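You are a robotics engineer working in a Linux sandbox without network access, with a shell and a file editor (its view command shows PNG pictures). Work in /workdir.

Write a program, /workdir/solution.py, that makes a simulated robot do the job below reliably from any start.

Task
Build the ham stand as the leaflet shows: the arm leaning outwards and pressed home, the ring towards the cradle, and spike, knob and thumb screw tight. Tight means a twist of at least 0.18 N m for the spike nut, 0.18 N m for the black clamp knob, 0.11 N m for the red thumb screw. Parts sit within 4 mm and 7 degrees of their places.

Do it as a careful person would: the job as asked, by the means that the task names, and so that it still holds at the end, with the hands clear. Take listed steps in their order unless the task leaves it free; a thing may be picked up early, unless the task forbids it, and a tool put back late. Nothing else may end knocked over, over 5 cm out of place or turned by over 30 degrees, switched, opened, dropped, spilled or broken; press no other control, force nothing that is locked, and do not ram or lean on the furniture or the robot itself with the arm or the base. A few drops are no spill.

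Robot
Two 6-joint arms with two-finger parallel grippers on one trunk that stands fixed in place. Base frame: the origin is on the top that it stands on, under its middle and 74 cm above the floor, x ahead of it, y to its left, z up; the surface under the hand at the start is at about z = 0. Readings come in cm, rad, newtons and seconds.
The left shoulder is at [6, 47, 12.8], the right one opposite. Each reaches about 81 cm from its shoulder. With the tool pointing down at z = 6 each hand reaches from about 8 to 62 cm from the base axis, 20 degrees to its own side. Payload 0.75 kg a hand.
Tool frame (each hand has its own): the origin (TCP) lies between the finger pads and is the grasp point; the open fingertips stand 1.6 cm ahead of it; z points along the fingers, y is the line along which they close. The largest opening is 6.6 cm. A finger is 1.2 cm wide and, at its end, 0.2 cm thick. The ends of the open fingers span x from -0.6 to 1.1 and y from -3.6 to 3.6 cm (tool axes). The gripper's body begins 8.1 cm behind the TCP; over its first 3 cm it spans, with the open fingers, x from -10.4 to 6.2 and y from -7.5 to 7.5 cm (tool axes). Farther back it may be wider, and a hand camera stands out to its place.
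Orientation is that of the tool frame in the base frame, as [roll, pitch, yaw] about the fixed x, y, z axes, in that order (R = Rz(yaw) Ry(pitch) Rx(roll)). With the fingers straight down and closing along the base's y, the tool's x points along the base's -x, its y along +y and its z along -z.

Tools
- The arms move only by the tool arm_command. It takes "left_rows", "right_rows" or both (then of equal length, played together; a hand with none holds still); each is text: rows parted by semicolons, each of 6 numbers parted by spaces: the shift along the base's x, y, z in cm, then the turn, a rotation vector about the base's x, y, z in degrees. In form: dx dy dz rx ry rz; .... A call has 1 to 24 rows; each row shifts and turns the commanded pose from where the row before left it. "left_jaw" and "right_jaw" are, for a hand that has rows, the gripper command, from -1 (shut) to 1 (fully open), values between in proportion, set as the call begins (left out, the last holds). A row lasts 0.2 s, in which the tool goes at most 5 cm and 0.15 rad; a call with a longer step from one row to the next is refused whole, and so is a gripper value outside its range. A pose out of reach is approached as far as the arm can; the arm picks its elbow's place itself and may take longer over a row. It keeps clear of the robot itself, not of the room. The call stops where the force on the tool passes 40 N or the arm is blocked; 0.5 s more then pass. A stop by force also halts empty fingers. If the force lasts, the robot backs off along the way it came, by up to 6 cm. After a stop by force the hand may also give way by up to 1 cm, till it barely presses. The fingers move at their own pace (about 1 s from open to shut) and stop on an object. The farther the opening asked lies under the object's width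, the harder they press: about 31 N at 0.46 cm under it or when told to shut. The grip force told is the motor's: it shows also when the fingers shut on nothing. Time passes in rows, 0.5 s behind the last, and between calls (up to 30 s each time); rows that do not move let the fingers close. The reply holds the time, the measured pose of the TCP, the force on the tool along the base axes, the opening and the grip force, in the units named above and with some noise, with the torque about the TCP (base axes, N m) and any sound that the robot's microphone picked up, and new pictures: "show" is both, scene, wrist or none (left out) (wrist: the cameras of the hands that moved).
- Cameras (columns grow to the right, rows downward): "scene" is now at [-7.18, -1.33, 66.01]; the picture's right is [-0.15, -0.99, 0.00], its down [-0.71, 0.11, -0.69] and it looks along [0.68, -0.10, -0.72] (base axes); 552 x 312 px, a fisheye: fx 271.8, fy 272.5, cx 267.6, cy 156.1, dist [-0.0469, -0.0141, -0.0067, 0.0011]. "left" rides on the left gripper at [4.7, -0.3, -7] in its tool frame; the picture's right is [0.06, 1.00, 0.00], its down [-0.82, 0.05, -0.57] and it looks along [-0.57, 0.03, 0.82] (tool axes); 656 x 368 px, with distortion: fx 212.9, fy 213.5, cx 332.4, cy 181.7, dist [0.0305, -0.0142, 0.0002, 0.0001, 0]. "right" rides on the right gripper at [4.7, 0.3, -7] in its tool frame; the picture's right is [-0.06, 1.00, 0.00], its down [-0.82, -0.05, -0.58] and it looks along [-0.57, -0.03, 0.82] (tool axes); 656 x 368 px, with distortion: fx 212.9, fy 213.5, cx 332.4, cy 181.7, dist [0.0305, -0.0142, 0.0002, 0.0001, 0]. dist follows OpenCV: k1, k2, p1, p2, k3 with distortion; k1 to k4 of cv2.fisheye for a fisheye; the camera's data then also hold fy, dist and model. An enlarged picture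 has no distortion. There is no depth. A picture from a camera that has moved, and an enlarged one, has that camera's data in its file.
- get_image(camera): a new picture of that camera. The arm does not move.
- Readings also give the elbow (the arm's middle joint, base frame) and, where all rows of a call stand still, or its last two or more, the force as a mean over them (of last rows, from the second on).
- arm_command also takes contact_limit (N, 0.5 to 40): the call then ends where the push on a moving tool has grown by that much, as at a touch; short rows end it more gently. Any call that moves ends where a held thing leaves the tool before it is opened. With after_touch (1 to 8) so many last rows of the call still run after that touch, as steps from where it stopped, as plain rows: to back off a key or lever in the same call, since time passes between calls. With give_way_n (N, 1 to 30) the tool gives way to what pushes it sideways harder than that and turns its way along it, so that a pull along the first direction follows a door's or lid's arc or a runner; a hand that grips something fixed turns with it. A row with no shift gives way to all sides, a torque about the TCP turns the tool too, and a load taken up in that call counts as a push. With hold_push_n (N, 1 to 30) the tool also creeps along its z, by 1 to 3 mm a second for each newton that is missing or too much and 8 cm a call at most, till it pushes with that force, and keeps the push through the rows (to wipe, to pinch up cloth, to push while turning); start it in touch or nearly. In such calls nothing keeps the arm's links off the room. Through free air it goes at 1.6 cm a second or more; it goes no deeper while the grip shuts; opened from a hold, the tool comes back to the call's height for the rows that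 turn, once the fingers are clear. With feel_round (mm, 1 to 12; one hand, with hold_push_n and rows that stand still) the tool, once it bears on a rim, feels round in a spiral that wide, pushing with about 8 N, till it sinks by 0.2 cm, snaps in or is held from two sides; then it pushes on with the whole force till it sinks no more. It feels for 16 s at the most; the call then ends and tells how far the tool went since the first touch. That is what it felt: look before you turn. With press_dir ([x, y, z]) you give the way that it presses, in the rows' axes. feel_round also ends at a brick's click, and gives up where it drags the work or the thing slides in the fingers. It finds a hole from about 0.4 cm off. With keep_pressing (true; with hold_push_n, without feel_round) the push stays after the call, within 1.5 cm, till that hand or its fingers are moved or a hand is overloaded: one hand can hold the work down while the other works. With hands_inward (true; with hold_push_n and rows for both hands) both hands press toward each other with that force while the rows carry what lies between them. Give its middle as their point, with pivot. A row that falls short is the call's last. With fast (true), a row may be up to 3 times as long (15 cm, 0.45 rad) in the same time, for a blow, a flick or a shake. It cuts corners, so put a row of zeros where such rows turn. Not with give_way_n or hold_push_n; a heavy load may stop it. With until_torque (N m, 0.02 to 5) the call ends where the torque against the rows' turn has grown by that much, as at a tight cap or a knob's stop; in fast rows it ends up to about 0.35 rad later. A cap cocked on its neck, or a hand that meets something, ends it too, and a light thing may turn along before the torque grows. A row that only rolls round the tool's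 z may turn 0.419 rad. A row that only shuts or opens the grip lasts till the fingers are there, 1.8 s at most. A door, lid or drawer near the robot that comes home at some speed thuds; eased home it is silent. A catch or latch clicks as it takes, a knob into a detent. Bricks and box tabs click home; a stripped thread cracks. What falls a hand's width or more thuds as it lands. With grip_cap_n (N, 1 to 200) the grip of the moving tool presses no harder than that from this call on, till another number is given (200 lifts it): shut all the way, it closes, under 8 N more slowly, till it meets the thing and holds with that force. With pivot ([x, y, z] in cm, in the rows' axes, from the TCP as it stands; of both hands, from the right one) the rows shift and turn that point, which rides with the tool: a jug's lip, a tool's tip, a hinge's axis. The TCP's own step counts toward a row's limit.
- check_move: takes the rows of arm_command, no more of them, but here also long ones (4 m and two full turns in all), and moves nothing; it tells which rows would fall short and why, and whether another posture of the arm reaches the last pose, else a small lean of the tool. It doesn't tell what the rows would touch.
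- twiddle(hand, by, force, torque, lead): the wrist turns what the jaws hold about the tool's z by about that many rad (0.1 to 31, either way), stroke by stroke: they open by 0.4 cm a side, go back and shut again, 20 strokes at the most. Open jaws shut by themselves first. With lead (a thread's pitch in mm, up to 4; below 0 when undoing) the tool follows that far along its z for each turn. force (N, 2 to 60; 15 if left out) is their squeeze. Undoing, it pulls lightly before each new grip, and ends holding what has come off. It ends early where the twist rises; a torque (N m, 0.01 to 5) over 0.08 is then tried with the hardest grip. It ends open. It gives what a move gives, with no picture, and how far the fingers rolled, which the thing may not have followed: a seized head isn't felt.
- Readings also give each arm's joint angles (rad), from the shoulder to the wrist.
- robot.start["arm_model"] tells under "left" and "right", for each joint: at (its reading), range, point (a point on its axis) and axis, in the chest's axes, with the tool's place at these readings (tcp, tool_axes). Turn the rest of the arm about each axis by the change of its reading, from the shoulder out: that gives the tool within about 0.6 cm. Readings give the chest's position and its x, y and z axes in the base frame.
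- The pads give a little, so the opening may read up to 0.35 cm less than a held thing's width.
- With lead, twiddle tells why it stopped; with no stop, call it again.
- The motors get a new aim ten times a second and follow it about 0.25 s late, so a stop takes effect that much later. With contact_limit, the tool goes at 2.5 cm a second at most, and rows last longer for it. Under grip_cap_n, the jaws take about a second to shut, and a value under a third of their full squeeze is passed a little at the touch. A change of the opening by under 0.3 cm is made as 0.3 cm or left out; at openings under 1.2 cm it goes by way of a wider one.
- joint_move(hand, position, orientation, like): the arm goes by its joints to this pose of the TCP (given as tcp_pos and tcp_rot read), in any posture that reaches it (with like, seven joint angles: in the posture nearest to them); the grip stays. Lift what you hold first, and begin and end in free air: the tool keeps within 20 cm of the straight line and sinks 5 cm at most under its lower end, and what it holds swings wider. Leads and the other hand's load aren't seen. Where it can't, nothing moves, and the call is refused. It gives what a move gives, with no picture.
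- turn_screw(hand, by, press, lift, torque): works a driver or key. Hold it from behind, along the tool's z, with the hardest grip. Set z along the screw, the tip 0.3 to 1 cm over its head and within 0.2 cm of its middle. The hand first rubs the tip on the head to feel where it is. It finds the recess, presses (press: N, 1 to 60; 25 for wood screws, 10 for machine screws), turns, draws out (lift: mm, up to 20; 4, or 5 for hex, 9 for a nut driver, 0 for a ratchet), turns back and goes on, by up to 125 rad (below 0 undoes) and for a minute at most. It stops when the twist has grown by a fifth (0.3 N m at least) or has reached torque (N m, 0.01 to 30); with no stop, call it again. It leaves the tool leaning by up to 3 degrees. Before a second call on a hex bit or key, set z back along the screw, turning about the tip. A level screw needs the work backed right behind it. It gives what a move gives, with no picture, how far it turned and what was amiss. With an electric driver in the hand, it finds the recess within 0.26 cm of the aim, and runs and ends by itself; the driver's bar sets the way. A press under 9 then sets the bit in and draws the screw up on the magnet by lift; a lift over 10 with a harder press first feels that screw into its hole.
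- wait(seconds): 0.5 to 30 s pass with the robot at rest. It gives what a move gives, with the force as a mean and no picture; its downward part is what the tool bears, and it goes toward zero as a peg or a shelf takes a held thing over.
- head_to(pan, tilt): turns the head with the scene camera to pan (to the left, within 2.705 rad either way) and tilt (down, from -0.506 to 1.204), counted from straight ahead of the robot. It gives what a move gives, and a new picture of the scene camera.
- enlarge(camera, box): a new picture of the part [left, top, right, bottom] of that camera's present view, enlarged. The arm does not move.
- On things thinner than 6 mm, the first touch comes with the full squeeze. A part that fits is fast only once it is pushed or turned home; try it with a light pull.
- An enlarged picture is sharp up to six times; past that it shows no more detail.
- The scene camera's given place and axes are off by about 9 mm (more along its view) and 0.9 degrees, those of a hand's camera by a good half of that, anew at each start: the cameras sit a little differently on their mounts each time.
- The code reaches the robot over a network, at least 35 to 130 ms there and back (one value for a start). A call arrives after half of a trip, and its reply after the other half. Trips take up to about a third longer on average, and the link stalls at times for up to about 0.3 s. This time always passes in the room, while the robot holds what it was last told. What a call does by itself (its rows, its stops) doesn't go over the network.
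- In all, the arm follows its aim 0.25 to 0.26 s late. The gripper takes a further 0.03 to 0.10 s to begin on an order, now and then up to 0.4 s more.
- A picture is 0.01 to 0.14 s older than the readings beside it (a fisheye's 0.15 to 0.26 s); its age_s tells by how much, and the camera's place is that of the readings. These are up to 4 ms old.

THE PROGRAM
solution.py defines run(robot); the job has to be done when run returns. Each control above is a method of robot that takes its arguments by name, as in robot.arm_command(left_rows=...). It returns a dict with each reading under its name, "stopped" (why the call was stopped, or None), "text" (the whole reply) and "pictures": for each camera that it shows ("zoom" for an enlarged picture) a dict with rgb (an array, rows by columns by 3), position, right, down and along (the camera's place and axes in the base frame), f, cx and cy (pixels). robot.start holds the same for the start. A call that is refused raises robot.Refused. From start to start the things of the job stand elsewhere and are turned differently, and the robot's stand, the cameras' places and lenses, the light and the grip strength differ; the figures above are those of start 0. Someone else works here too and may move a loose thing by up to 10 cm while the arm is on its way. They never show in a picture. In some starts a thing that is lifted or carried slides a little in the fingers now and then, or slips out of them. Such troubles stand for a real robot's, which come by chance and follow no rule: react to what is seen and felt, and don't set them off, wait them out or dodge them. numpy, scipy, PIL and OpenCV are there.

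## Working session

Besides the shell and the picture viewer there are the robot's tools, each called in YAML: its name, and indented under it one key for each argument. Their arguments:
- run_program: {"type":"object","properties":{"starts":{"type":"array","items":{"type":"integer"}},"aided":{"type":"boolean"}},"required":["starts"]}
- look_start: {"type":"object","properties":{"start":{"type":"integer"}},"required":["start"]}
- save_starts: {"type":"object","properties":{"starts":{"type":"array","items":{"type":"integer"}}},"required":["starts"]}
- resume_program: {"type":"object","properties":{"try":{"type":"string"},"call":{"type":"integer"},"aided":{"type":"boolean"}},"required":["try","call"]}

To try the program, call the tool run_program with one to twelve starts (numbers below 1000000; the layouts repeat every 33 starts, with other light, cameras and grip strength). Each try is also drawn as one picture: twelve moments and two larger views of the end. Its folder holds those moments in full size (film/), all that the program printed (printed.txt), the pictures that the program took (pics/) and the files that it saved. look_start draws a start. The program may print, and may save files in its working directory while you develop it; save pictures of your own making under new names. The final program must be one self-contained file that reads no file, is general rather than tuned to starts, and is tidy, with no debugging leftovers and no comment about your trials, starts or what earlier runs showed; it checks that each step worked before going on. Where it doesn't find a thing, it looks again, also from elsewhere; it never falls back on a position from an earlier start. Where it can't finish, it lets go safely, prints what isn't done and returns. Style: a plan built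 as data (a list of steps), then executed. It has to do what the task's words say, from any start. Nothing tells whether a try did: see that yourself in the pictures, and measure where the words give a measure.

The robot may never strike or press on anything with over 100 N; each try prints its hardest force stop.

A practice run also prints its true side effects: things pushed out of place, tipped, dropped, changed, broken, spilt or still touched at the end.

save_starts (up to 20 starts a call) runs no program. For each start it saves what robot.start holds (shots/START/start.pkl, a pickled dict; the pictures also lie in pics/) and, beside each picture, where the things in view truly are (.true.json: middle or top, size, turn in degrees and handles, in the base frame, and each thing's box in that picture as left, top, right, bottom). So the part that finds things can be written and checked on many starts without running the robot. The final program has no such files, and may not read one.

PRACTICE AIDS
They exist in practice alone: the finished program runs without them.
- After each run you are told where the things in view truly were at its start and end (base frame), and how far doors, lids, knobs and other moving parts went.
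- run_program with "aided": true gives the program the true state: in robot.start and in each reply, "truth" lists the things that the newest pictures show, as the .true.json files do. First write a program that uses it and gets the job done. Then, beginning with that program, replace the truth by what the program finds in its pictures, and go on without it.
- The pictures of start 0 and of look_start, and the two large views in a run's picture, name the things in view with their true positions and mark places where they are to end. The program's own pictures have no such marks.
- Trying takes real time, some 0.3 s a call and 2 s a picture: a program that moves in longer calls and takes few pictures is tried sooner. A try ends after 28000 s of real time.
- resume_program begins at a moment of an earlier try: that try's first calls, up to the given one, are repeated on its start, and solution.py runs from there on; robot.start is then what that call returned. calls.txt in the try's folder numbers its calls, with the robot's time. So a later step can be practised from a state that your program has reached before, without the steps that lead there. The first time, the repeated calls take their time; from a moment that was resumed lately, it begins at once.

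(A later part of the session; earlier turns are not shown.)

View /workdir/tmp/a.png

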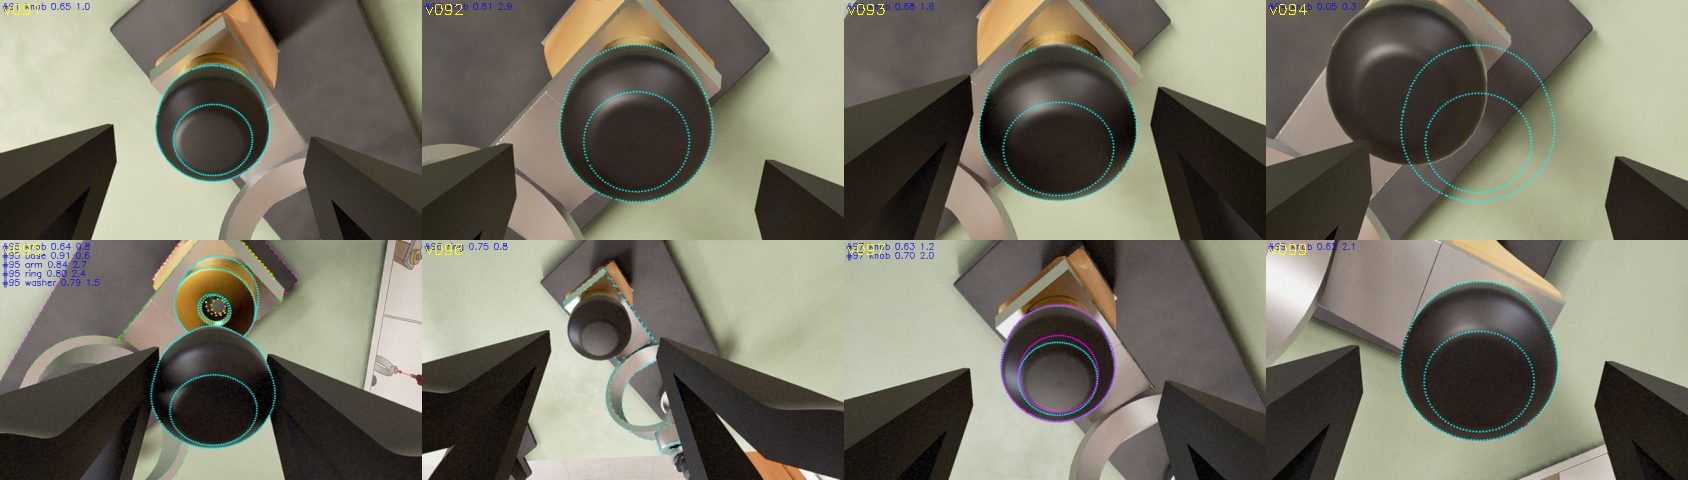

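```bash
cd /workdir && wc -l src/*.py && cat src/85_worker.py
```

```text
Run 025: start 8 complete (1694 s real). Backups of src in backups/NNN.
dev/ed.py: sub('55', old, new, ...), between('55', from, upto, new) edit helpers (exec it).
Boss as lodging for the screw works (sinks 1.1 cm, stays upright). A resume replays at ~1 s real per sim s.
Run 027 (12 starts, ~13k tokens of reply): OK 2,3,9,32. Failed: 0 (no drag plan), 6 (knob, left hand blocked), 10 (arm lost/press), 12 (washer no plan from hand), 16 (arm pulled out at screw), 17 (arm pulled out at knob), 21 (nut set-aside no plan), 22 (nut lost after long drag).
    76 src/10_geometry.py
   111 src/20_mesh.py
   165 src/30_view.py
    65 src/40_belief.py
    94 src/45_kinematics.py
   216 src/50_parts.py
   238 src/55_world.py
   141 src/60_hand.py
   117 src/65_eyes.py
   134 src/70_survey.py
   266 src/75_planner.py
   112 src/80_looker.py
   381 src/85_worker.py
    52 src/90_plan.py
  2168 total


# ---------------------------------------------------------------- handling

class Worker(Looker):
    """Takes parts and puts them where they belong."""

    def shut_on(self, name, hold):
        """Brings the open fingers round a thing and shuts them. Returns the hand."""
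        hand, grasp = self.use(hold.side), hold.grasp

        def tool(back=0.0):
            return hold.tool(self.world.place(name)) @ shift(z=-back)

        hand.travel(tool(STAND_OFF), grasp.opening)
        aim = tool()
        self.look_at(hand, name, 2.5)
        if np.linalg.norm(gap(tool(), aim) * [1, 1, 1, 8, 8, 8]) > 3:
            raise Trouble(f'the {name} lies otherwise than planned')
        hand.slide(tool(2.1))
        hand.settle(tool(2.1), within=0.15)
        self.look_at(hand, name)
        hand.slide(tool(0.5))
        hand.settle(tool(0.5), tries=3)
        hand.push(tool())
        hand.jaw(0, grip_cap_n=200)
        if not -0.5 < hand.opening - grasp.width < 0.35:
            hand.jaw(grasp.opening)
            hand.slide(hand.tool @ shift(z=-STAND_OFF))
            self.belief.loosen(name, 0.25 * self.world.mishap(name))
            raise Trouble(f'the fingers did not get hold of the {name}')
        return hand

    def pick(self, name, hold):
        hand = self.shut_on(name, hold)
        self.world.take(name, hand.side, inv(hold.spin @ hold.grasp.tool))
        hand.slide(shift(z=hold.berth.rise) @ hand.tool)
        self.look_at(hand, name)

    def put(self, name, hold):
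        hand, berth, seat = self.use(hold.side), hold.berth, hold.berth.seat

        def tool(height, twist=0.0):
            place = self.world.seat_place(seat) if seat else berth.place
            return shift(z=height) @ place @ turn(Z * twist) @ hold.spin @ inv(self.belief.poses[name])

        if seat is None:
            hand.travel(tool(berth.rise))
            self.belief.loosen(name, self.world.slip(name))
            if not self.look_at(hand, name):
                return
            hand.slide(tool(0.35))
            hand.settle(tool(0.35), self.world.place(name)[:3, 3], 0.15, 3)
            hand.push(tool(-0.12))
        else:
            if seat.torque:
                first, last = self.stroke(hand, name, hold.grasp)
                hold.spin = turn(Z * first)
            if not self.sight(hand, name, berth, tool(berth.rise)):
                return
            self.insert(hand, name, seat, tool)
            if seat.torque:
                height = self.height_of(name, seat) - 0.4
                hand.drive(hand.joints_to(np.array([tool(height + LEAD * twist, twist)
                                                    for twist in np.linspace(0, last - first, 12)])))
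        self.let_go(hand, name, hold)

    def sight(self, hand, name, berth, hover):
        """Looks at the part and its seat together, from as near to the hovering pose as a clear view allows.

        True if the part has not slid in the fingers."""
        seat, world, wide = berth.seat, self.world, self.eyes.wide[hand.side]
        gate = apply(berth.place, (seat.gates[0] + KINDS[name].shape.points[:, 2].min()) * Z)
        marks = gate + np.r_[circle(0.8, 0, 6), circle(0.8, -1.2, 6)] * [1, 1, seat.carrier != 'holder']
        blockers = [shape.moved(shift(y=sign * hand.opening / 2)) for sign, shape in FINGERS.items()]
        blockers.append(KINDS[name].shape.moved(self.belief.poses[name]))
        space, best = hand.space(), (-np.inf, hover)
        wide.camera = self.belief.locate(wide.mount)
        for x, y, z in product(range(-8, 9), range(-6, 7, 2), (0.3, 2)):
            tool = shift(*(hover[:3, :2] @ [x, y] * [1, 1, 0] + z * Z)) @ hover
            local = apply(inv(tool), marks)
            hidden = np.any([shape.hides(wide.eye, local) for shape in blockers] + [~wide.inside(wide.project(local), 12)], axis=0)
            merit = -12 * hidden.mean() - np.linalg.norm([x, y, z]) / 2
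            if merit > best[0]:
                joints = joints_for(hand.side, tool)
                if leeway(joints) > 0 and space.room(joints) > 0.7:
                    best = merit, tool
        hand.travel(best[1])
        self.belief.loosen(name, world.slip(name))
        view = self.eyes.shoot(hand.side, np.r_[apply(world.place(name), KINDS[name].cloud), marks, marks - 2 * Z])
        verdict = self.eyes.observe(view, name, wary=True)
        if verdict == 'gone':
            raise Lost(name)
        for other in [other for other in world.carrier if other != name and world.root(other) == world.root(seat.carrier)]:
            if self.eyes.observe(view, other, wary=other == 'holder') == 'gone' and other == 'holder':
                raise Lost(other)
        return verdict != 'moved'

    def height_of(self, name, seat):
        return (inv(self.world.seat_place(seat)) @ self.world.place(name))[2, 3]

    def insert(self, hand, name, seat, tool):
        """Lowers a part through the gates of its seat, and feels round for the way where it catches."""
        hand.slide(tool(seat.gates[0] + 0.8))
        if name == 'arm':
            view = self.eyes.shoot('scene', self.world.place(name)[None, :3, 3], 9)
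            for other in (seat.carrier, name):
                self.eyes.observe(view, other)
        for gate in seat.gates:
            if self.height_of(name, seat) < gate - 0.3:
                continue
            hand.slide(tool(gate + 0.35))
            hand.settle(tool(gate + 0.35), self.world.place(name)[:3, 3], (0.06, 0.06, 0.15), 4)
            hand.push(tool(gate - 0.6), 0.3)
            self.note(name, seat, 'through gate %.2f' % gate)
            for _ in range(0 if seat.torque else 2):
                if self.height_of(name, seat) > gate - 0.28:
                    hand.send(np.zeros((3, 6)), hold_push_n=6, feel_round=3, press_dir=[0, 0, -1])
                    self.note(name, seat, 'felt')
            if self.height_of(name, seat) > gate - (0.1 if seat.torque else 0.25):
                self.withdraw(hand, name, seat)
        if not seat.torque:
            hand.push(tool(-0.2), 0.8)
            self.note(name, seat, 'down')
            if self.height_of(name, seat) > (0.8 if name == 'arm' else 1.6 if name == 'washer' else 0.3):
                self.withdraw(hand, name, seat)

    def withdraw(self, hand, name, seat):
        hand.slide(shift(z=seat.gates[0] + 1.2 - self.height_of(name, seat)) @ hand.tool)
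        self.belief.loosen(name, 0.1 * self.world.mishap(name))
        self.belief.loosen(hand.side + ' play', spread(0.15, 0))
        raise Trouble(f'the {name} does not go onto the {seat.carrier}')

    def let_go(self, hand, name, hold):
        world, seat, place = self.world, hold.berth.seat, self.world.place(name)
        hand.jaw(min(WIDEST, hand.opening + 1.5))
        if seat and (seat.torque or name == 'arm'):
            world.seat(name, seat, inv(world.seat_place(seat)) @ place, spread(0.1, 2 * DEG))
        elif seat:
            world.seat(name, seat, hold.spin, spread((0.08, 0.08, 0.06), np.array([1.5, 1.5, 3]) * DEG))
        else:
            world.lay(name, KINDS[name].settled(place), 0.15, 2 * DEG)
        hand.tally()
        hand.slide(hand.tool @ shift(z=-STAND_OFF))
        if seat and seat.carrier == 'arm':
            world.may_sag()
            if name != 'ring':
                self.look_at(hand, 'ring', 2)
        self.look_at(hand, name, 2)

    def is_on(self, name):
        """Whether a part is on its seat as well as it can be before it is pressed home or clamped."""
        seat = SEATS[name]
        if self.world.seats.get(name) is not seat:
            return False
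        place, kind = inv(seat.place) @ self.belief.poses[name], KINDS[name]
        tilt, yaw = angle_between(place[:3, 2], Z), abs(wrap(heading(place[:3, 0]), 2 * np.pi / kind.turns))
        if seat.torque:
            return place[2, 3] < seat.gates[0] - 0.1 and tilt < 6 * DEG
        if seat.carrier == 'arm':
            return place[2, 3] < 1.5 and tilt < 42 * DEG and yaw < 12 * DEG
        return place[2, 3] < (0.8 if name == 'arm' else 0.3) and tilt < 6 * DEG and (kind.round or yaw < 7 * DEG)

    def bring(self, name, goals, done, avoid=()):
        """Takes a part, by as many grasps as it needs, to one of the goals."""
        for _ in range(14):
            if name not in self.world.carrier:
                self.find(name)
            if done():
                return
            holds = plan_holds(self.world, name, goals(), avoid)
            if self.world.carrier[name] in SIDES:
                self.put(name, holds[1])
            else:
                self.pick(name, holds[0])
        raise Trouble(f'the {name} does not stay where it is put')

    def fit(self, name):
        """Puts a part on its seat, and first any earlier one that has come off."""
        for part in list(SEATS)[:list(SEATS).index(name) + 1]:
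            if part == name or part not in self.world.seats:
                self.bring(part, lambda: [seat_berth(self.world, SEATS[part])], lambda: self.is_on(part))

    def set_aside(self, name, avoid):
        """Puts a part down on the table, clear of these boxes."""
        def clear():
            return (self.world.carrier[name] is None
                    and distances(avoid, apply(self.world.place(name), KINDS[name].cloud)).min() > 0)

        def berths():
            return table_berths(self.world, name, [KINDS[name].settled(self.world.place(name))[2, :3]], avoid)

        self.bring(name, berths, clear, avoid)

    def draw_base(self):
        """Slides the base, if need be, to where the hands can turn the nut, the knob and the screw from above."""
        world = self.world
        for _ in range(5):
            if spare_reach(world.place('base')).min() > 1.0:
                return
            drag = plan_drag(world)
            for name in drag.in_the_way:
                self.set_aside(name, [box(44, 21, 0, 3, frame=place) for place in drag.path])
            hand = self.shut_on('base', drag.hold)
            start, grip = hand.tool, inv(drag.path[0]) @ hand.tool
            hand.drive(subdivide(hand.side, hand.joints_to(shift(z=0.25) @ drag.path @ grip), 0.8, 0.1))
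            moved = hand.tool @ inv(start) @ world.place('base')
            hand.command([hand.joints])
            hand.jaw(drag.hold.grasp.opening)
            hand.aim = hand.goal = hand.joints
            world.lay('base', KINDS['base'].settled(moved), 0.4, 0.0)
            turning = np.r_[np.cross(drag.handle, Z), Z] * 6 * DEG
            self.belief.loosen('base', np.outer(turning, turning))
            hand.slide(hand.tool @ shift(z=-STAND_OFF))
            for _ in range(2):
                if self.look_from(hand.side, world.middle('base'), 28, 0.25):
                    self.look_at(hand, 'base')
        raise Trouble('the base does not come within reach')

    def press(self, name):
        """Presses the arm home with the fingertips astride its stud."""
        self.fit(name)
        berth = Berth(self.world.place(name))
        holds = Regrasps(self.world, name, [berth], [berth], grasps=PRESSES).solve()[1]
        if not holds:
            raise Trouble(f'no hand can press on the {name}')
        hand, grasp = self.use(holds[0].side), holds[0].grasp

        def tool(height):
            return shift(z=height) @ self.world.place(name) @ grasp.tool

        hand.travel(tool(STAND_OFF), grasp.opening)
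        self.look_at(hand, name)
        hand.slide(tool(0.7))
        hand.settle(tool(0.7))
        hand.push(tool(-0.1))
        for force in (15, 28):
            hand.send(np.zeros((8, 6)), hold_push_n=force, press_dir=[0, 0, -1])
        hand.slide(tool(STAND_OFF))
        self.world.seat(name, SEATS[name])
        self.look_at(hand, name)
        if self.height_of(name, SEATS[name]) > 0.2:
            raise Trouble(f'the {name} is not home')

    def stroke(self, hand, name, grasp):
        """From where to where the hand can turn a part clockwise on its seat."""
        world, twists = self.world, np.arange(-36, 36) * 5 * DEG
        joints = joints_for(hand.side, world.seat_place(SEATS[name]) @ spins(Z, twists) @ grasp.tool)
        order = np.argsort(joints[:, 5])
        boxes = world.obstacles(hand.side, [name])
        if 'ring' in world.seats:
            boxes += [(world.seat_place(SEATS['ring']) @ frame, *sizes) for frame, *sizes in KINDS['ring'].boxes]
        space = Space(hand.side, boxes, grasp.width + 0.9)
        free = [leeway(q) > 0.03 and space.room(q) > 0.1 for q in joints[order]]
        edges = np.flatnonzero(np.diff(np.r_[0, free, 0])).reshape(-1, 2)
        if not len(edges):
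            raise Trouble(f'there is no room to turn the {name}')
        first, last = max(edges, key=lambda edge: edge[1] - edge[0])
        return twists[order[first]], twists[order[first]] - (last - first - 1) * 5 * DEG

    def tighten(self, name):
        """Screws a part down with a light grip, stroke by stroke, then draws it up."""
        self.fit(name)
        world, seat, kind = self.world, SEATS[name], KINDS[name]
        berth = Berth(world.place(name), seat)
        holds = Regrasps(world, name, [berth], [berth]).solve()[1]
        if not holds:
            raise Trouble(f'no hand can turn the {name}')
        hand, grasp = self.use(holds[0].side), holds[0].grasp
        first, last = self.stroke(hand, name, grasp)
        opening, period = grasp.width + 0.9, 1e-3 if kind.round else 2 * np.pi / kind.turns

        def tool(twist, lift=0.0):
            return world.seat_place(seat) @ shift(z=self.height_of(name, seat) + lift) @ turn(Z * twist) @ grasp.tool

        def arc(start, end, lead=0.0):
            return hand.joints_to(np.array([tool(twist, lead * (twist - start))
                                            for twist in np.linspace(start, end, 2 + int(abs(end - start) / 0.28))[1:]]))

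        def twist_now():
            yaw = heading((inv(world.seat_place(seat)) @ hand.tool @ inv(grasp.tool))[:3, 0])
            return (first + last) / 2 + wrap(yaw - (first + last) / 2)

        def grip_twist():
            return first - (first + 0.1 - heading(self.belief.poses[name][:3, 0])) % period + 0.1 * (not kind.round)

        hand.travel(tool(grip_twist(), STAND_OFF), opening)
        self.look_at(hand, name)
        hand.slide(tool(grip_twist(), 0.5))
        turned, unseen, tight = 0.0, 0.0, False
        for _ in range(80):
            start = grip_twist()
            hand.settle(tool(start), tries=3)
            hand.jaw(0, grip_cap_n=12)
            op = hand.opening
            stopped = hand.drive(arc(start, last, LEAD), until_torque=0.1)
            tight = (stopped or hand.twist() > 0.1) and self.draw_up(hand, seat.torque)
            angle = start - twist_now()
            print('  stroke %.2f' % angle, 'h %.2f' % self.height_of(name, seat), 'T %.2f' % hand.twist(), 'op', op, hand.opening, tight)
            hand.jaw(opening, grip_cap_n=200)
            hand.tally()
            self.belief.poses[name] = self.belief.poses[name] @ shift(z=-LEAD * angle) @ turn(-Z * angle)
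            self.belief.loosen(name, spread((0, 0, 0.5 * LEAD * angle), (0, 0, 0.03)))
            turned, unseen = turned + angle, unseen + angle
            if tight or turned * LEAD > seat.gates[0] + 0.5:
                break
            hand.follow(arc(twist_now(), grip_twist()), fast=True)
            if unseen > 12 or stopped:
                unseen = 0.0
                self.look_at(hand, name)
        hand.slide(shift(z=STAND_OFF) @ hand.tool)
        if tight and seat.carrier == 'arm':
            for other in ('ring', 'washer'):
                world.seat(other, SEATS[other])
            self.look_at(hand, 'ring')
        self.belief.loosen(name, spread((0, 0, 0.1), 0))
        self.look_at(hand, name)
        print(name, world.off_seat(name) / np.repeat([1, DEG], 3))
        if not tight or self.height_of(name, seat) > 0.3:
            raise Trouble(f'the {name} is not tight on its seat')

    def draw_up(self, hand, torque):
        """Turns on in small steps with the full grip. True if the twist has reached the torque with some to spare."""
        hand.jaw(0, grip_cap_n=200)
        twists = [0.0]
        while len(twists) < 24 and hand.joints[5] < HIGHEST[5] + 0.08:
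            hand.command([hand.aim + (0.035 if twists[-1] < 0.1 else 0.02) * np.eye(6)[5]])
            twists.append(hand.twist())
            if np.mean(twists[-2:]) > 1.5 * torque + 0.04 or len(twists) > 8 and max(twists) < 0.08:
                break
        print('   twists', np.round(twists, 2))
        return np.mean(twists[-2:]) > 1.2 * torque + 0.04

    def note(self, name, seat, text):
        rel = inv(self.world.place(seat.carrier) @ seat.place) @ self.world.place(name)
        hand = self.hands[self.world.carrier[name]]
        print('  ', name, text, rel[:3, 3], 'axis', (rel[:2, 2] / DEG).round(1), 'yaw %.1f' % (heading(rel[:3, 0]) / DEG),
              'F', hand.reply[hand.side + '_force'], 'op', hand.opening)

    def empty_hands(self):
        """Lowers whatever the fingers may still hold onto a free part of the table, and opens them."""
        for side, hand in self.hands.items():
            name = self.world.held_by(side)
            if name:
                if hand.opening > min(grasp.width for grasp in KINDS[name].grasps) - 0.6:
                    self.set_down(self.use(side), name)
                self.world.forget(name)
                hand.jaw(WIDEST)
                hand.slide(hand.tool @ shift(z=-STAND_OFF))

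    def set_down(self, hand, name):
        """Lowers a thing whose pose in the fingers is in doubt till it, or the hand, touches the table."""
        space, tool = hand.space(), hand.tool
        height = tool[2, 3] - apply(tool, space.points)[:, 2].min()
        for spot in free_spots(self.world, name):
            over = pose(np.r_[spot, height + 3], tool[:3, :3])
            joints = joints_for(hand.side, np.array([over, shift(z=-3) @ over]))
            if leeway(joints).min() > 0 and space.room(joints[0]) > 2.5:
                hand.travel(over)
                hand.push(shift(z=-2.5) @ over)
                hand.push(shift(z=-5) @ over, contact_limit=8)
                return

    def recover(self, trouble):
        if isinstance(trouble, Lost):
            if self.world.carrier.get(trouble.name) in SIDES:
                self.empty_hands()
            elif trouble.name not in self.world.carrier.values():
                self.world.forget(trouble.name)
        for name in ('base', 'holder'):
            if name not in self.world.carrier and name in self.world.last_seen:
                self.find(name)

    def inspect(self):
        """With the hands clear, makes sure that every part is in its place."""
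        self.park()
        for names in (list(SEATS)[:4], list(SEATS)[4:]):
            view = self.eyes.shoot('scene', np.array([self.world.middle(name) for name in names]), 7)
            for name in names:
                verdict = self.eyes.observe(view, name)
                print('inspect', name, verdict, self.world.off_seat(name) / np.repeat([1, DEG], 3))
```

```bash
cd /workdir && cat src/60_hand.py src/80_looker.py src/90_plan.py
```

```text
# ---------------------------------------------------------------- moving a hand

LEVERS = np.array([40, 40, 35, 20, 20, 5])      # about how far each joint is from what it moves


def dead_band(side, joints):
    """How far friction lets each joint trail its aim. At the shoulder that grows with the reach."""
    reach = np.linalg.norm((frames(side, joints)[5] @ [0, 0, -12, 1])[..., :2] - shoulder(side)[:2], axis=-1)
    return ([1.7, 0, 8.3, 4.0, 4.0, 2.0] + np.multiply.outer(0.285 * reach, np.eye(6)[1])) / 1000


class Hand:
    """Moves one arm. Joint values are as the robot reads them; tool poses are the true ones."""

    def __init__(self, robot, world, side, pair):
        self.robot, self.world, self.side, self.pair = robot, world, side, pair
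        self.read(robot.start)
        self.aim = self.joints      # what the motors are told
        self.goal = self.joints     # where that is meant to bring them

    def read(self, reply):
        self.reply = reply
        self.told = pose(reply[self.side + '_tcp_pos'],
                         Rotation.from_euler('xyz', reply[self.side + '_tcp_rot']).as_matrix())
        joints = joints_for(self.side, self.told)
        way = np.abs(joints - self.world.joints.get(self.side, joints)) @ LEVERS
        self.world.belief.fade(self.side + ' play', np.exp(-way / 150), PLAY)
        self.world.joints[self.side] = self.joints = joints
        self.world.openings[self.side] = self.opening = reply[self.side + '_opening']

    @property
    def tool(self):
        return self.world.place(self.side)

    def twist(self):
        """The torque with which the hand turns a thing clockwise."""
        return -self.told[:3, 2] @ self.reply[self.side + '_ft_torque']

    def joints_to(self, tools):
        """The readings at which the true tool has these poses."""
        ideal = joints = joints_for(self.side, tools)
        for _ in range(4):
            reached = joints_for(self.side, self.world.belief.locate(arm_chain(self.side, joints)))
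            joints = joints + wrap(ideal - reached)
            joints[..., 2] = np.maximum(joints[..., 2], 0.12)
        return joints

    def send(self, rows, opening=None, **options):
        """One call with these twists as its rows. Returns why the robot stopped, if it did."""
        if opening is not None:
            options[self.side + '_jaw'] = float(np.clip(2 * opening / WIDEST - 1, -1, 1))
        options[self.side + '_rows'] = '; '.join(
            ' '.join(f'{value:.4f}' for value in row / np.repeat([1, DEG], 3)) for row in rows)
        reply = self.robot.arm_command(**options)
        for hand in self.pair.values():
            hand.read(reply)
            if reply['stopped'] or hand is self and 'hold_push_n' in options:
                hand.aim = hand.goal = hand.joints
        held = self.world.held_by(self.side)
        if held and 'left the tool' in (reply['stopped'] or ''):
            self.world.forget(held)
            raise Lost(held)
        return reply['stopped']

    def command(self, aims, **options):
        """Moves the motors' aim through these joint values."""
        aims = subdivide(self.side, [self.aim, *aims], 4.6, 0.42 if options.get('fast') else 0.145)
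        for first in range(0, len(aims) - 1, 24):
            tools = frames(self.side, aims[first:first + 25])[5]
            if self.send([gap(b, a) for a, b in zip(tools, tools[1:])], **options):
                return self.reply['stopped']
        self.aim = aims[-1]
        return None

    def drive(self, path, **options):
        """Goes along joint values with each joint's aim one dead band ahead of it."""
        rates = np.diff(path, axis=0, prepend=[self.goal])
        self.before, self.heading = self.joints, np.clip(rates * LEVERS / 0.01, -1, 1)
        self.goal = path[-1]
        return self.command(path + dead_band(self.side, path) * self.heading, **options)

    def tally(self):
        """After a free move: works out from the readings where the aim has got to."""
        way, band = np.sign(self.heading[-1]), dead_band(self.side, self.joints)
        self.aim = np.where((self.joints - self.before) * way > 0.001, self.joints + band * way,
                            np.clip(self.aim, self.joints - band, self.joints + band))
        self.goal = self.joints

    def follow(self, corners, **options):
        """Goes through free air, in stretches after each of which the drift is taken out."""
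        path = subdivide(self.side, [self.goal, *corners], 3.0, 0.35 if options.get('fast') else 0.12)[1:]
        for stretch in np.split(path, [cut for cut in range(len(path) - 3, 1, -16)][::-1]):
            stopped = self.drive(stretch, **options) if len(stretch) else None
            if stopped:
                raise Trouble(f'the {self.side} hand was stopped: {stopped}')
            self.tally()

    def line(self, tool, step):
        """The joints along a straight line to a tool pose."""
        start = self.world.belief.locate(arm_chain(self.side, self.goal))
        twist = gap(tool, start)
        count = int(max(np.linalg.norm(twist[:3]) / step, np.linalg.norm(twist[3:]) / 0.1)) + 1
        path = self.joints_to(np.array([nudge(start, twist * share) for share in np.linspace(0, 1, count + 1)[1:]]))
        if np.abs(np.diff(path, axis=0, prepend=[self.goal])).max() > 0.7:
            raise Trouble(f'the {self.side} hand cannot follow a straight line here')
        return path

    def slide(self, tool, **options):
        self.follow(self.line(tool, 1.5), **options)

    def push(self, tool, step=0.5, **options):
        """Aims at a tool pose that it may be kept from reaching."""
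        return self.drive(self.line(tool, step), **options)

    def settle(self, tool, point=None, within=0.08, tries=5):
        """Corrects until a point that rides with the tool is where it would be at this tool pose."""
        point = tool[:3, 3] if point is None else point
        for _ in range(tries):
            miss = apply(self.tool @ inv(tool), point) - point
            if np.all(np.abs(miss) < within) and np.linalg.norm(gap(tool, self.tool)[3:]) < 1.0 * DEG:
                break
            self.slide(tool)

    def jaw(self, opening, **options):
        """Opens or shuts the fingers. A stop by force halts them, so they are told again."""
        for _ in range(3):
            if not self.send([np.zeros(6)], opening, **options):
                return

    def space(self, ignore=(), opening=None):
        held = self.world.held_by(self.side)
        load = apply(self.world.belief.poses[held], KINDS[held].cloud) if held else np.zeros((0, 3))
        return Space(self.side, [TABLE] + self.world.obstacles(self.side, ignore), opening or self.opening, load)

    def travel(self, tool, opening=None, margin=1.5):
        """Goes to a tool pose by a free way."""
        start, goal = joints_for(self.side, self.tool), joints_for(self.side, tool)
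        corners = self.space(opening=max(self.opening, opening or 0)).route(start, goal, margin)
        self.follow(self.joints_to(frames(self.side, np.array(corners))[5]), opening=opening)


# ---------------------------------------------------------------- looking about

def facing(yaw, tilt=0.0):
    """The tool's axes with the fingers down, the camera on the side of yaw, and tilted towards it."""
    return rot(Z * yaw) @ rot(X * np.pi) @ rot(Y * tilt)


class Looker:
    """Keeps the world up to date by the cameras of the head and the hands."""

    def __init__(self, robot):
        self.world, self.hands, self.parked = World(), {}, set()
        self.belief = self.world.belief
        for side in SIDES:
            self.hands[side] = Hand(robot, self.world, side, self.hands)
        self.eyes = Eyes(robot, self.world, self.hands)
        self.random = np.random.default_rng(0)
        self.refuted = []       # things with places where they seemed to be, but were not

    def park(self, keep=None):
        for side, hand in self.hands.items():
            if side != keep and side not in self.parked:
                hand.travel(pose((24, 50 * SIDES[side], 32), facing(np.pi)), margin=3)
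                self.parked.add(side)

    def use(self, side):
        """The hand of this side, with the other one out of its way."""
        self.park(keep=side)
        self.parked.discard(side)
        return self.hands[side]

    def look_at(self, hand, name, border=1.0):
        """Makes sure of a thing. True if it has not moved."""
        view = self.eyes.shoot(hand.side, apply(self.world.place(name), KINDS[name].cloud), border)
        verdict = self.eyes.observe(view, name, wary=True)
        if verdict == 'gone':
            raise Lost(name)
        return verdict != 'moved'

    def look_from(self, side, target, distance, scatter):
        """Brings a hand's camera this far from a point, from a direction chosen by chance. False if it cannot."""
        space = self.hands[side].space()
        for attempt in range(600):
            lean = np.r_[self.random.normal(0, scatter + attempt / 1500, 2), 0]
            axes = rot(lean) @ facing(self.random.uniform(0, 2 * np.pi), 0.3)
            tool = pose(target - axes @ (LENS[:3, 3] + distance * unit(Z - 0.45 * X)), axes)
            joints = joints_for(side, tool)
            if leeway(joints) > 0.1 and space.room(joints) > 2.9:
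                self.use(side).travel(tool, WIDEST, margin=3)
                return True
        return False

    def scan_from_head(self):
        self.park()
        tiles = [np.array(list(product((x, x + 42), (y, y + 50), (0,)))) for x in (-8, 30) for y in (-73, -25, 23)]
        chart = Chart([self.eyes.shoot('scene')] + [self.eyes.shoot('scene', tile, 0) for tile in tiles], (-18, -90), (86, 82))
        if self.world.table is None:
            self.world.stand_at(chart.table_top())
        recognise(self.world, self.eyes, chart, self.refuted)

    def scan_from_hand(self, point, half, distance):
        """Searches a square of the table with the nearer hand's camera."""
        target = np.r_[point[:2], 0]
        side = min(SIDES, key=lambda side: np.linalg.norm(shoulder(side) - target))
        if self.look_from(side, target, distance, 0.1):
            view = self.eyes.shoot(side, np.array(oblong(2 * half, 2 * half, 0, *target[:2])), 0)
            recognise(self.world, self.eyes, Chart([view], target[:2] - half, target[:2] + half, 200 // half))

    def find(self, name):
        """Looks for a thing where it was last seen, then from the head, then all over the table from the hands."""
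        last = self.world.last_seen.pop(name, None)
        if last is not None:
            self.scan_from_hand(last, 14, 27)
            if name not in self.world.carrier:
                self.refuted.append((name, last))
        if name not in self.world.carrier:
            self.scan_from_head()
        for point in product((8, 32, 54), (-16, 16, -48, 48)):
            if name not in self.world.carrier:
                self.scan_from_hand(point, 22, 32)
        if name not in self.world.carrier:
            self.refuted.clear()
            raise Trouble(f'the {name} is nowhere to be seen')

    def survey(self):
        for side in SIDES:
            self.eyes.observe_fingers(self.eyes.wide[side])
        self.eyes.turn_head(0.0, 1.05)
        self.scan_from_head()
        if 'base' not in self.world.carrier:
            self.find('base')

    def calibrate(self, side):
        """Learns the arm's errors from how the base and the fingers look in several postures."""
        good = 0
        for _ in range(8):
            target = apply(self.world.place('base'), [self.random.uniform(-12, 12), 0, PLATE_TOP])
            if self.look_from(side, target, self.random.uniform(22, 28), 0.35):
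                view = self.eyes.shoot(side)
                good += self.eyes.observe(view, 'base', wary=good > 1) in ('there', 'moved')
                if good < 3:
                    self.eyes.observe_fingers(view)
                if good == 4:
                    return
        raise Lost('base')

    def find_all(self):
        for name in KINDS:
            if name not in self.world.carrier and name != 'leaflet':
                self.find(name)


# ---------------------------------------------------------------- the job

PLAN = [
    ('survey',),
    ('calibrate', 'left'),
    ('calibrate', 'right'),
    ('find_all',),
    ('draw_base',),
    ('fit', 'dish'),
    ('fit', 'spacer'),
    ('fit', 'cradle'),
    ('fit', 'nut'),
    ('tighten', 'nut'),
    ('fit', 'arm'),
    ('press', 'arm'),
    ('fit', 'ring'),
    ('fit', 'washer'),
    ('fit', 'knob'),
    ('tighten', 'knob'),
    ('fit', 'screw'),
    ('tighten', 'screw'),
    ('inspect',),
]
ATTEMPTS = 7


def carry_out(worker, step, troubles):
    """Tries a step till it has worked. Returns what stood in its way at the last, if it has not."""
    trouble = None
    for _ in range(ATTEMPTS):
        try:
            if trouble:
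                worker.recover(trouble)
            getattr(worker, step[0])(*step[1:])
            return None
        except troubles as error:
            trouble = error
            print(f"{' '.join(step)}: {trouble}")
    return trouble


def run(robot):
    worker, troubles = Worker(robot), (Trouble, robot.Refused, np.linalg.LinAlgError)
    for index, step in enumerate(PLAN):
        if carry_out(worker, step, troubles):
            for last in ('empty_hands', 'park'):
                carry_out(worker, (last,), troubles)
            print('Not done:', ', '.join(' '.join(step) for step in PLAN[index:]))
            return
    print('The ham stand is built.')
```

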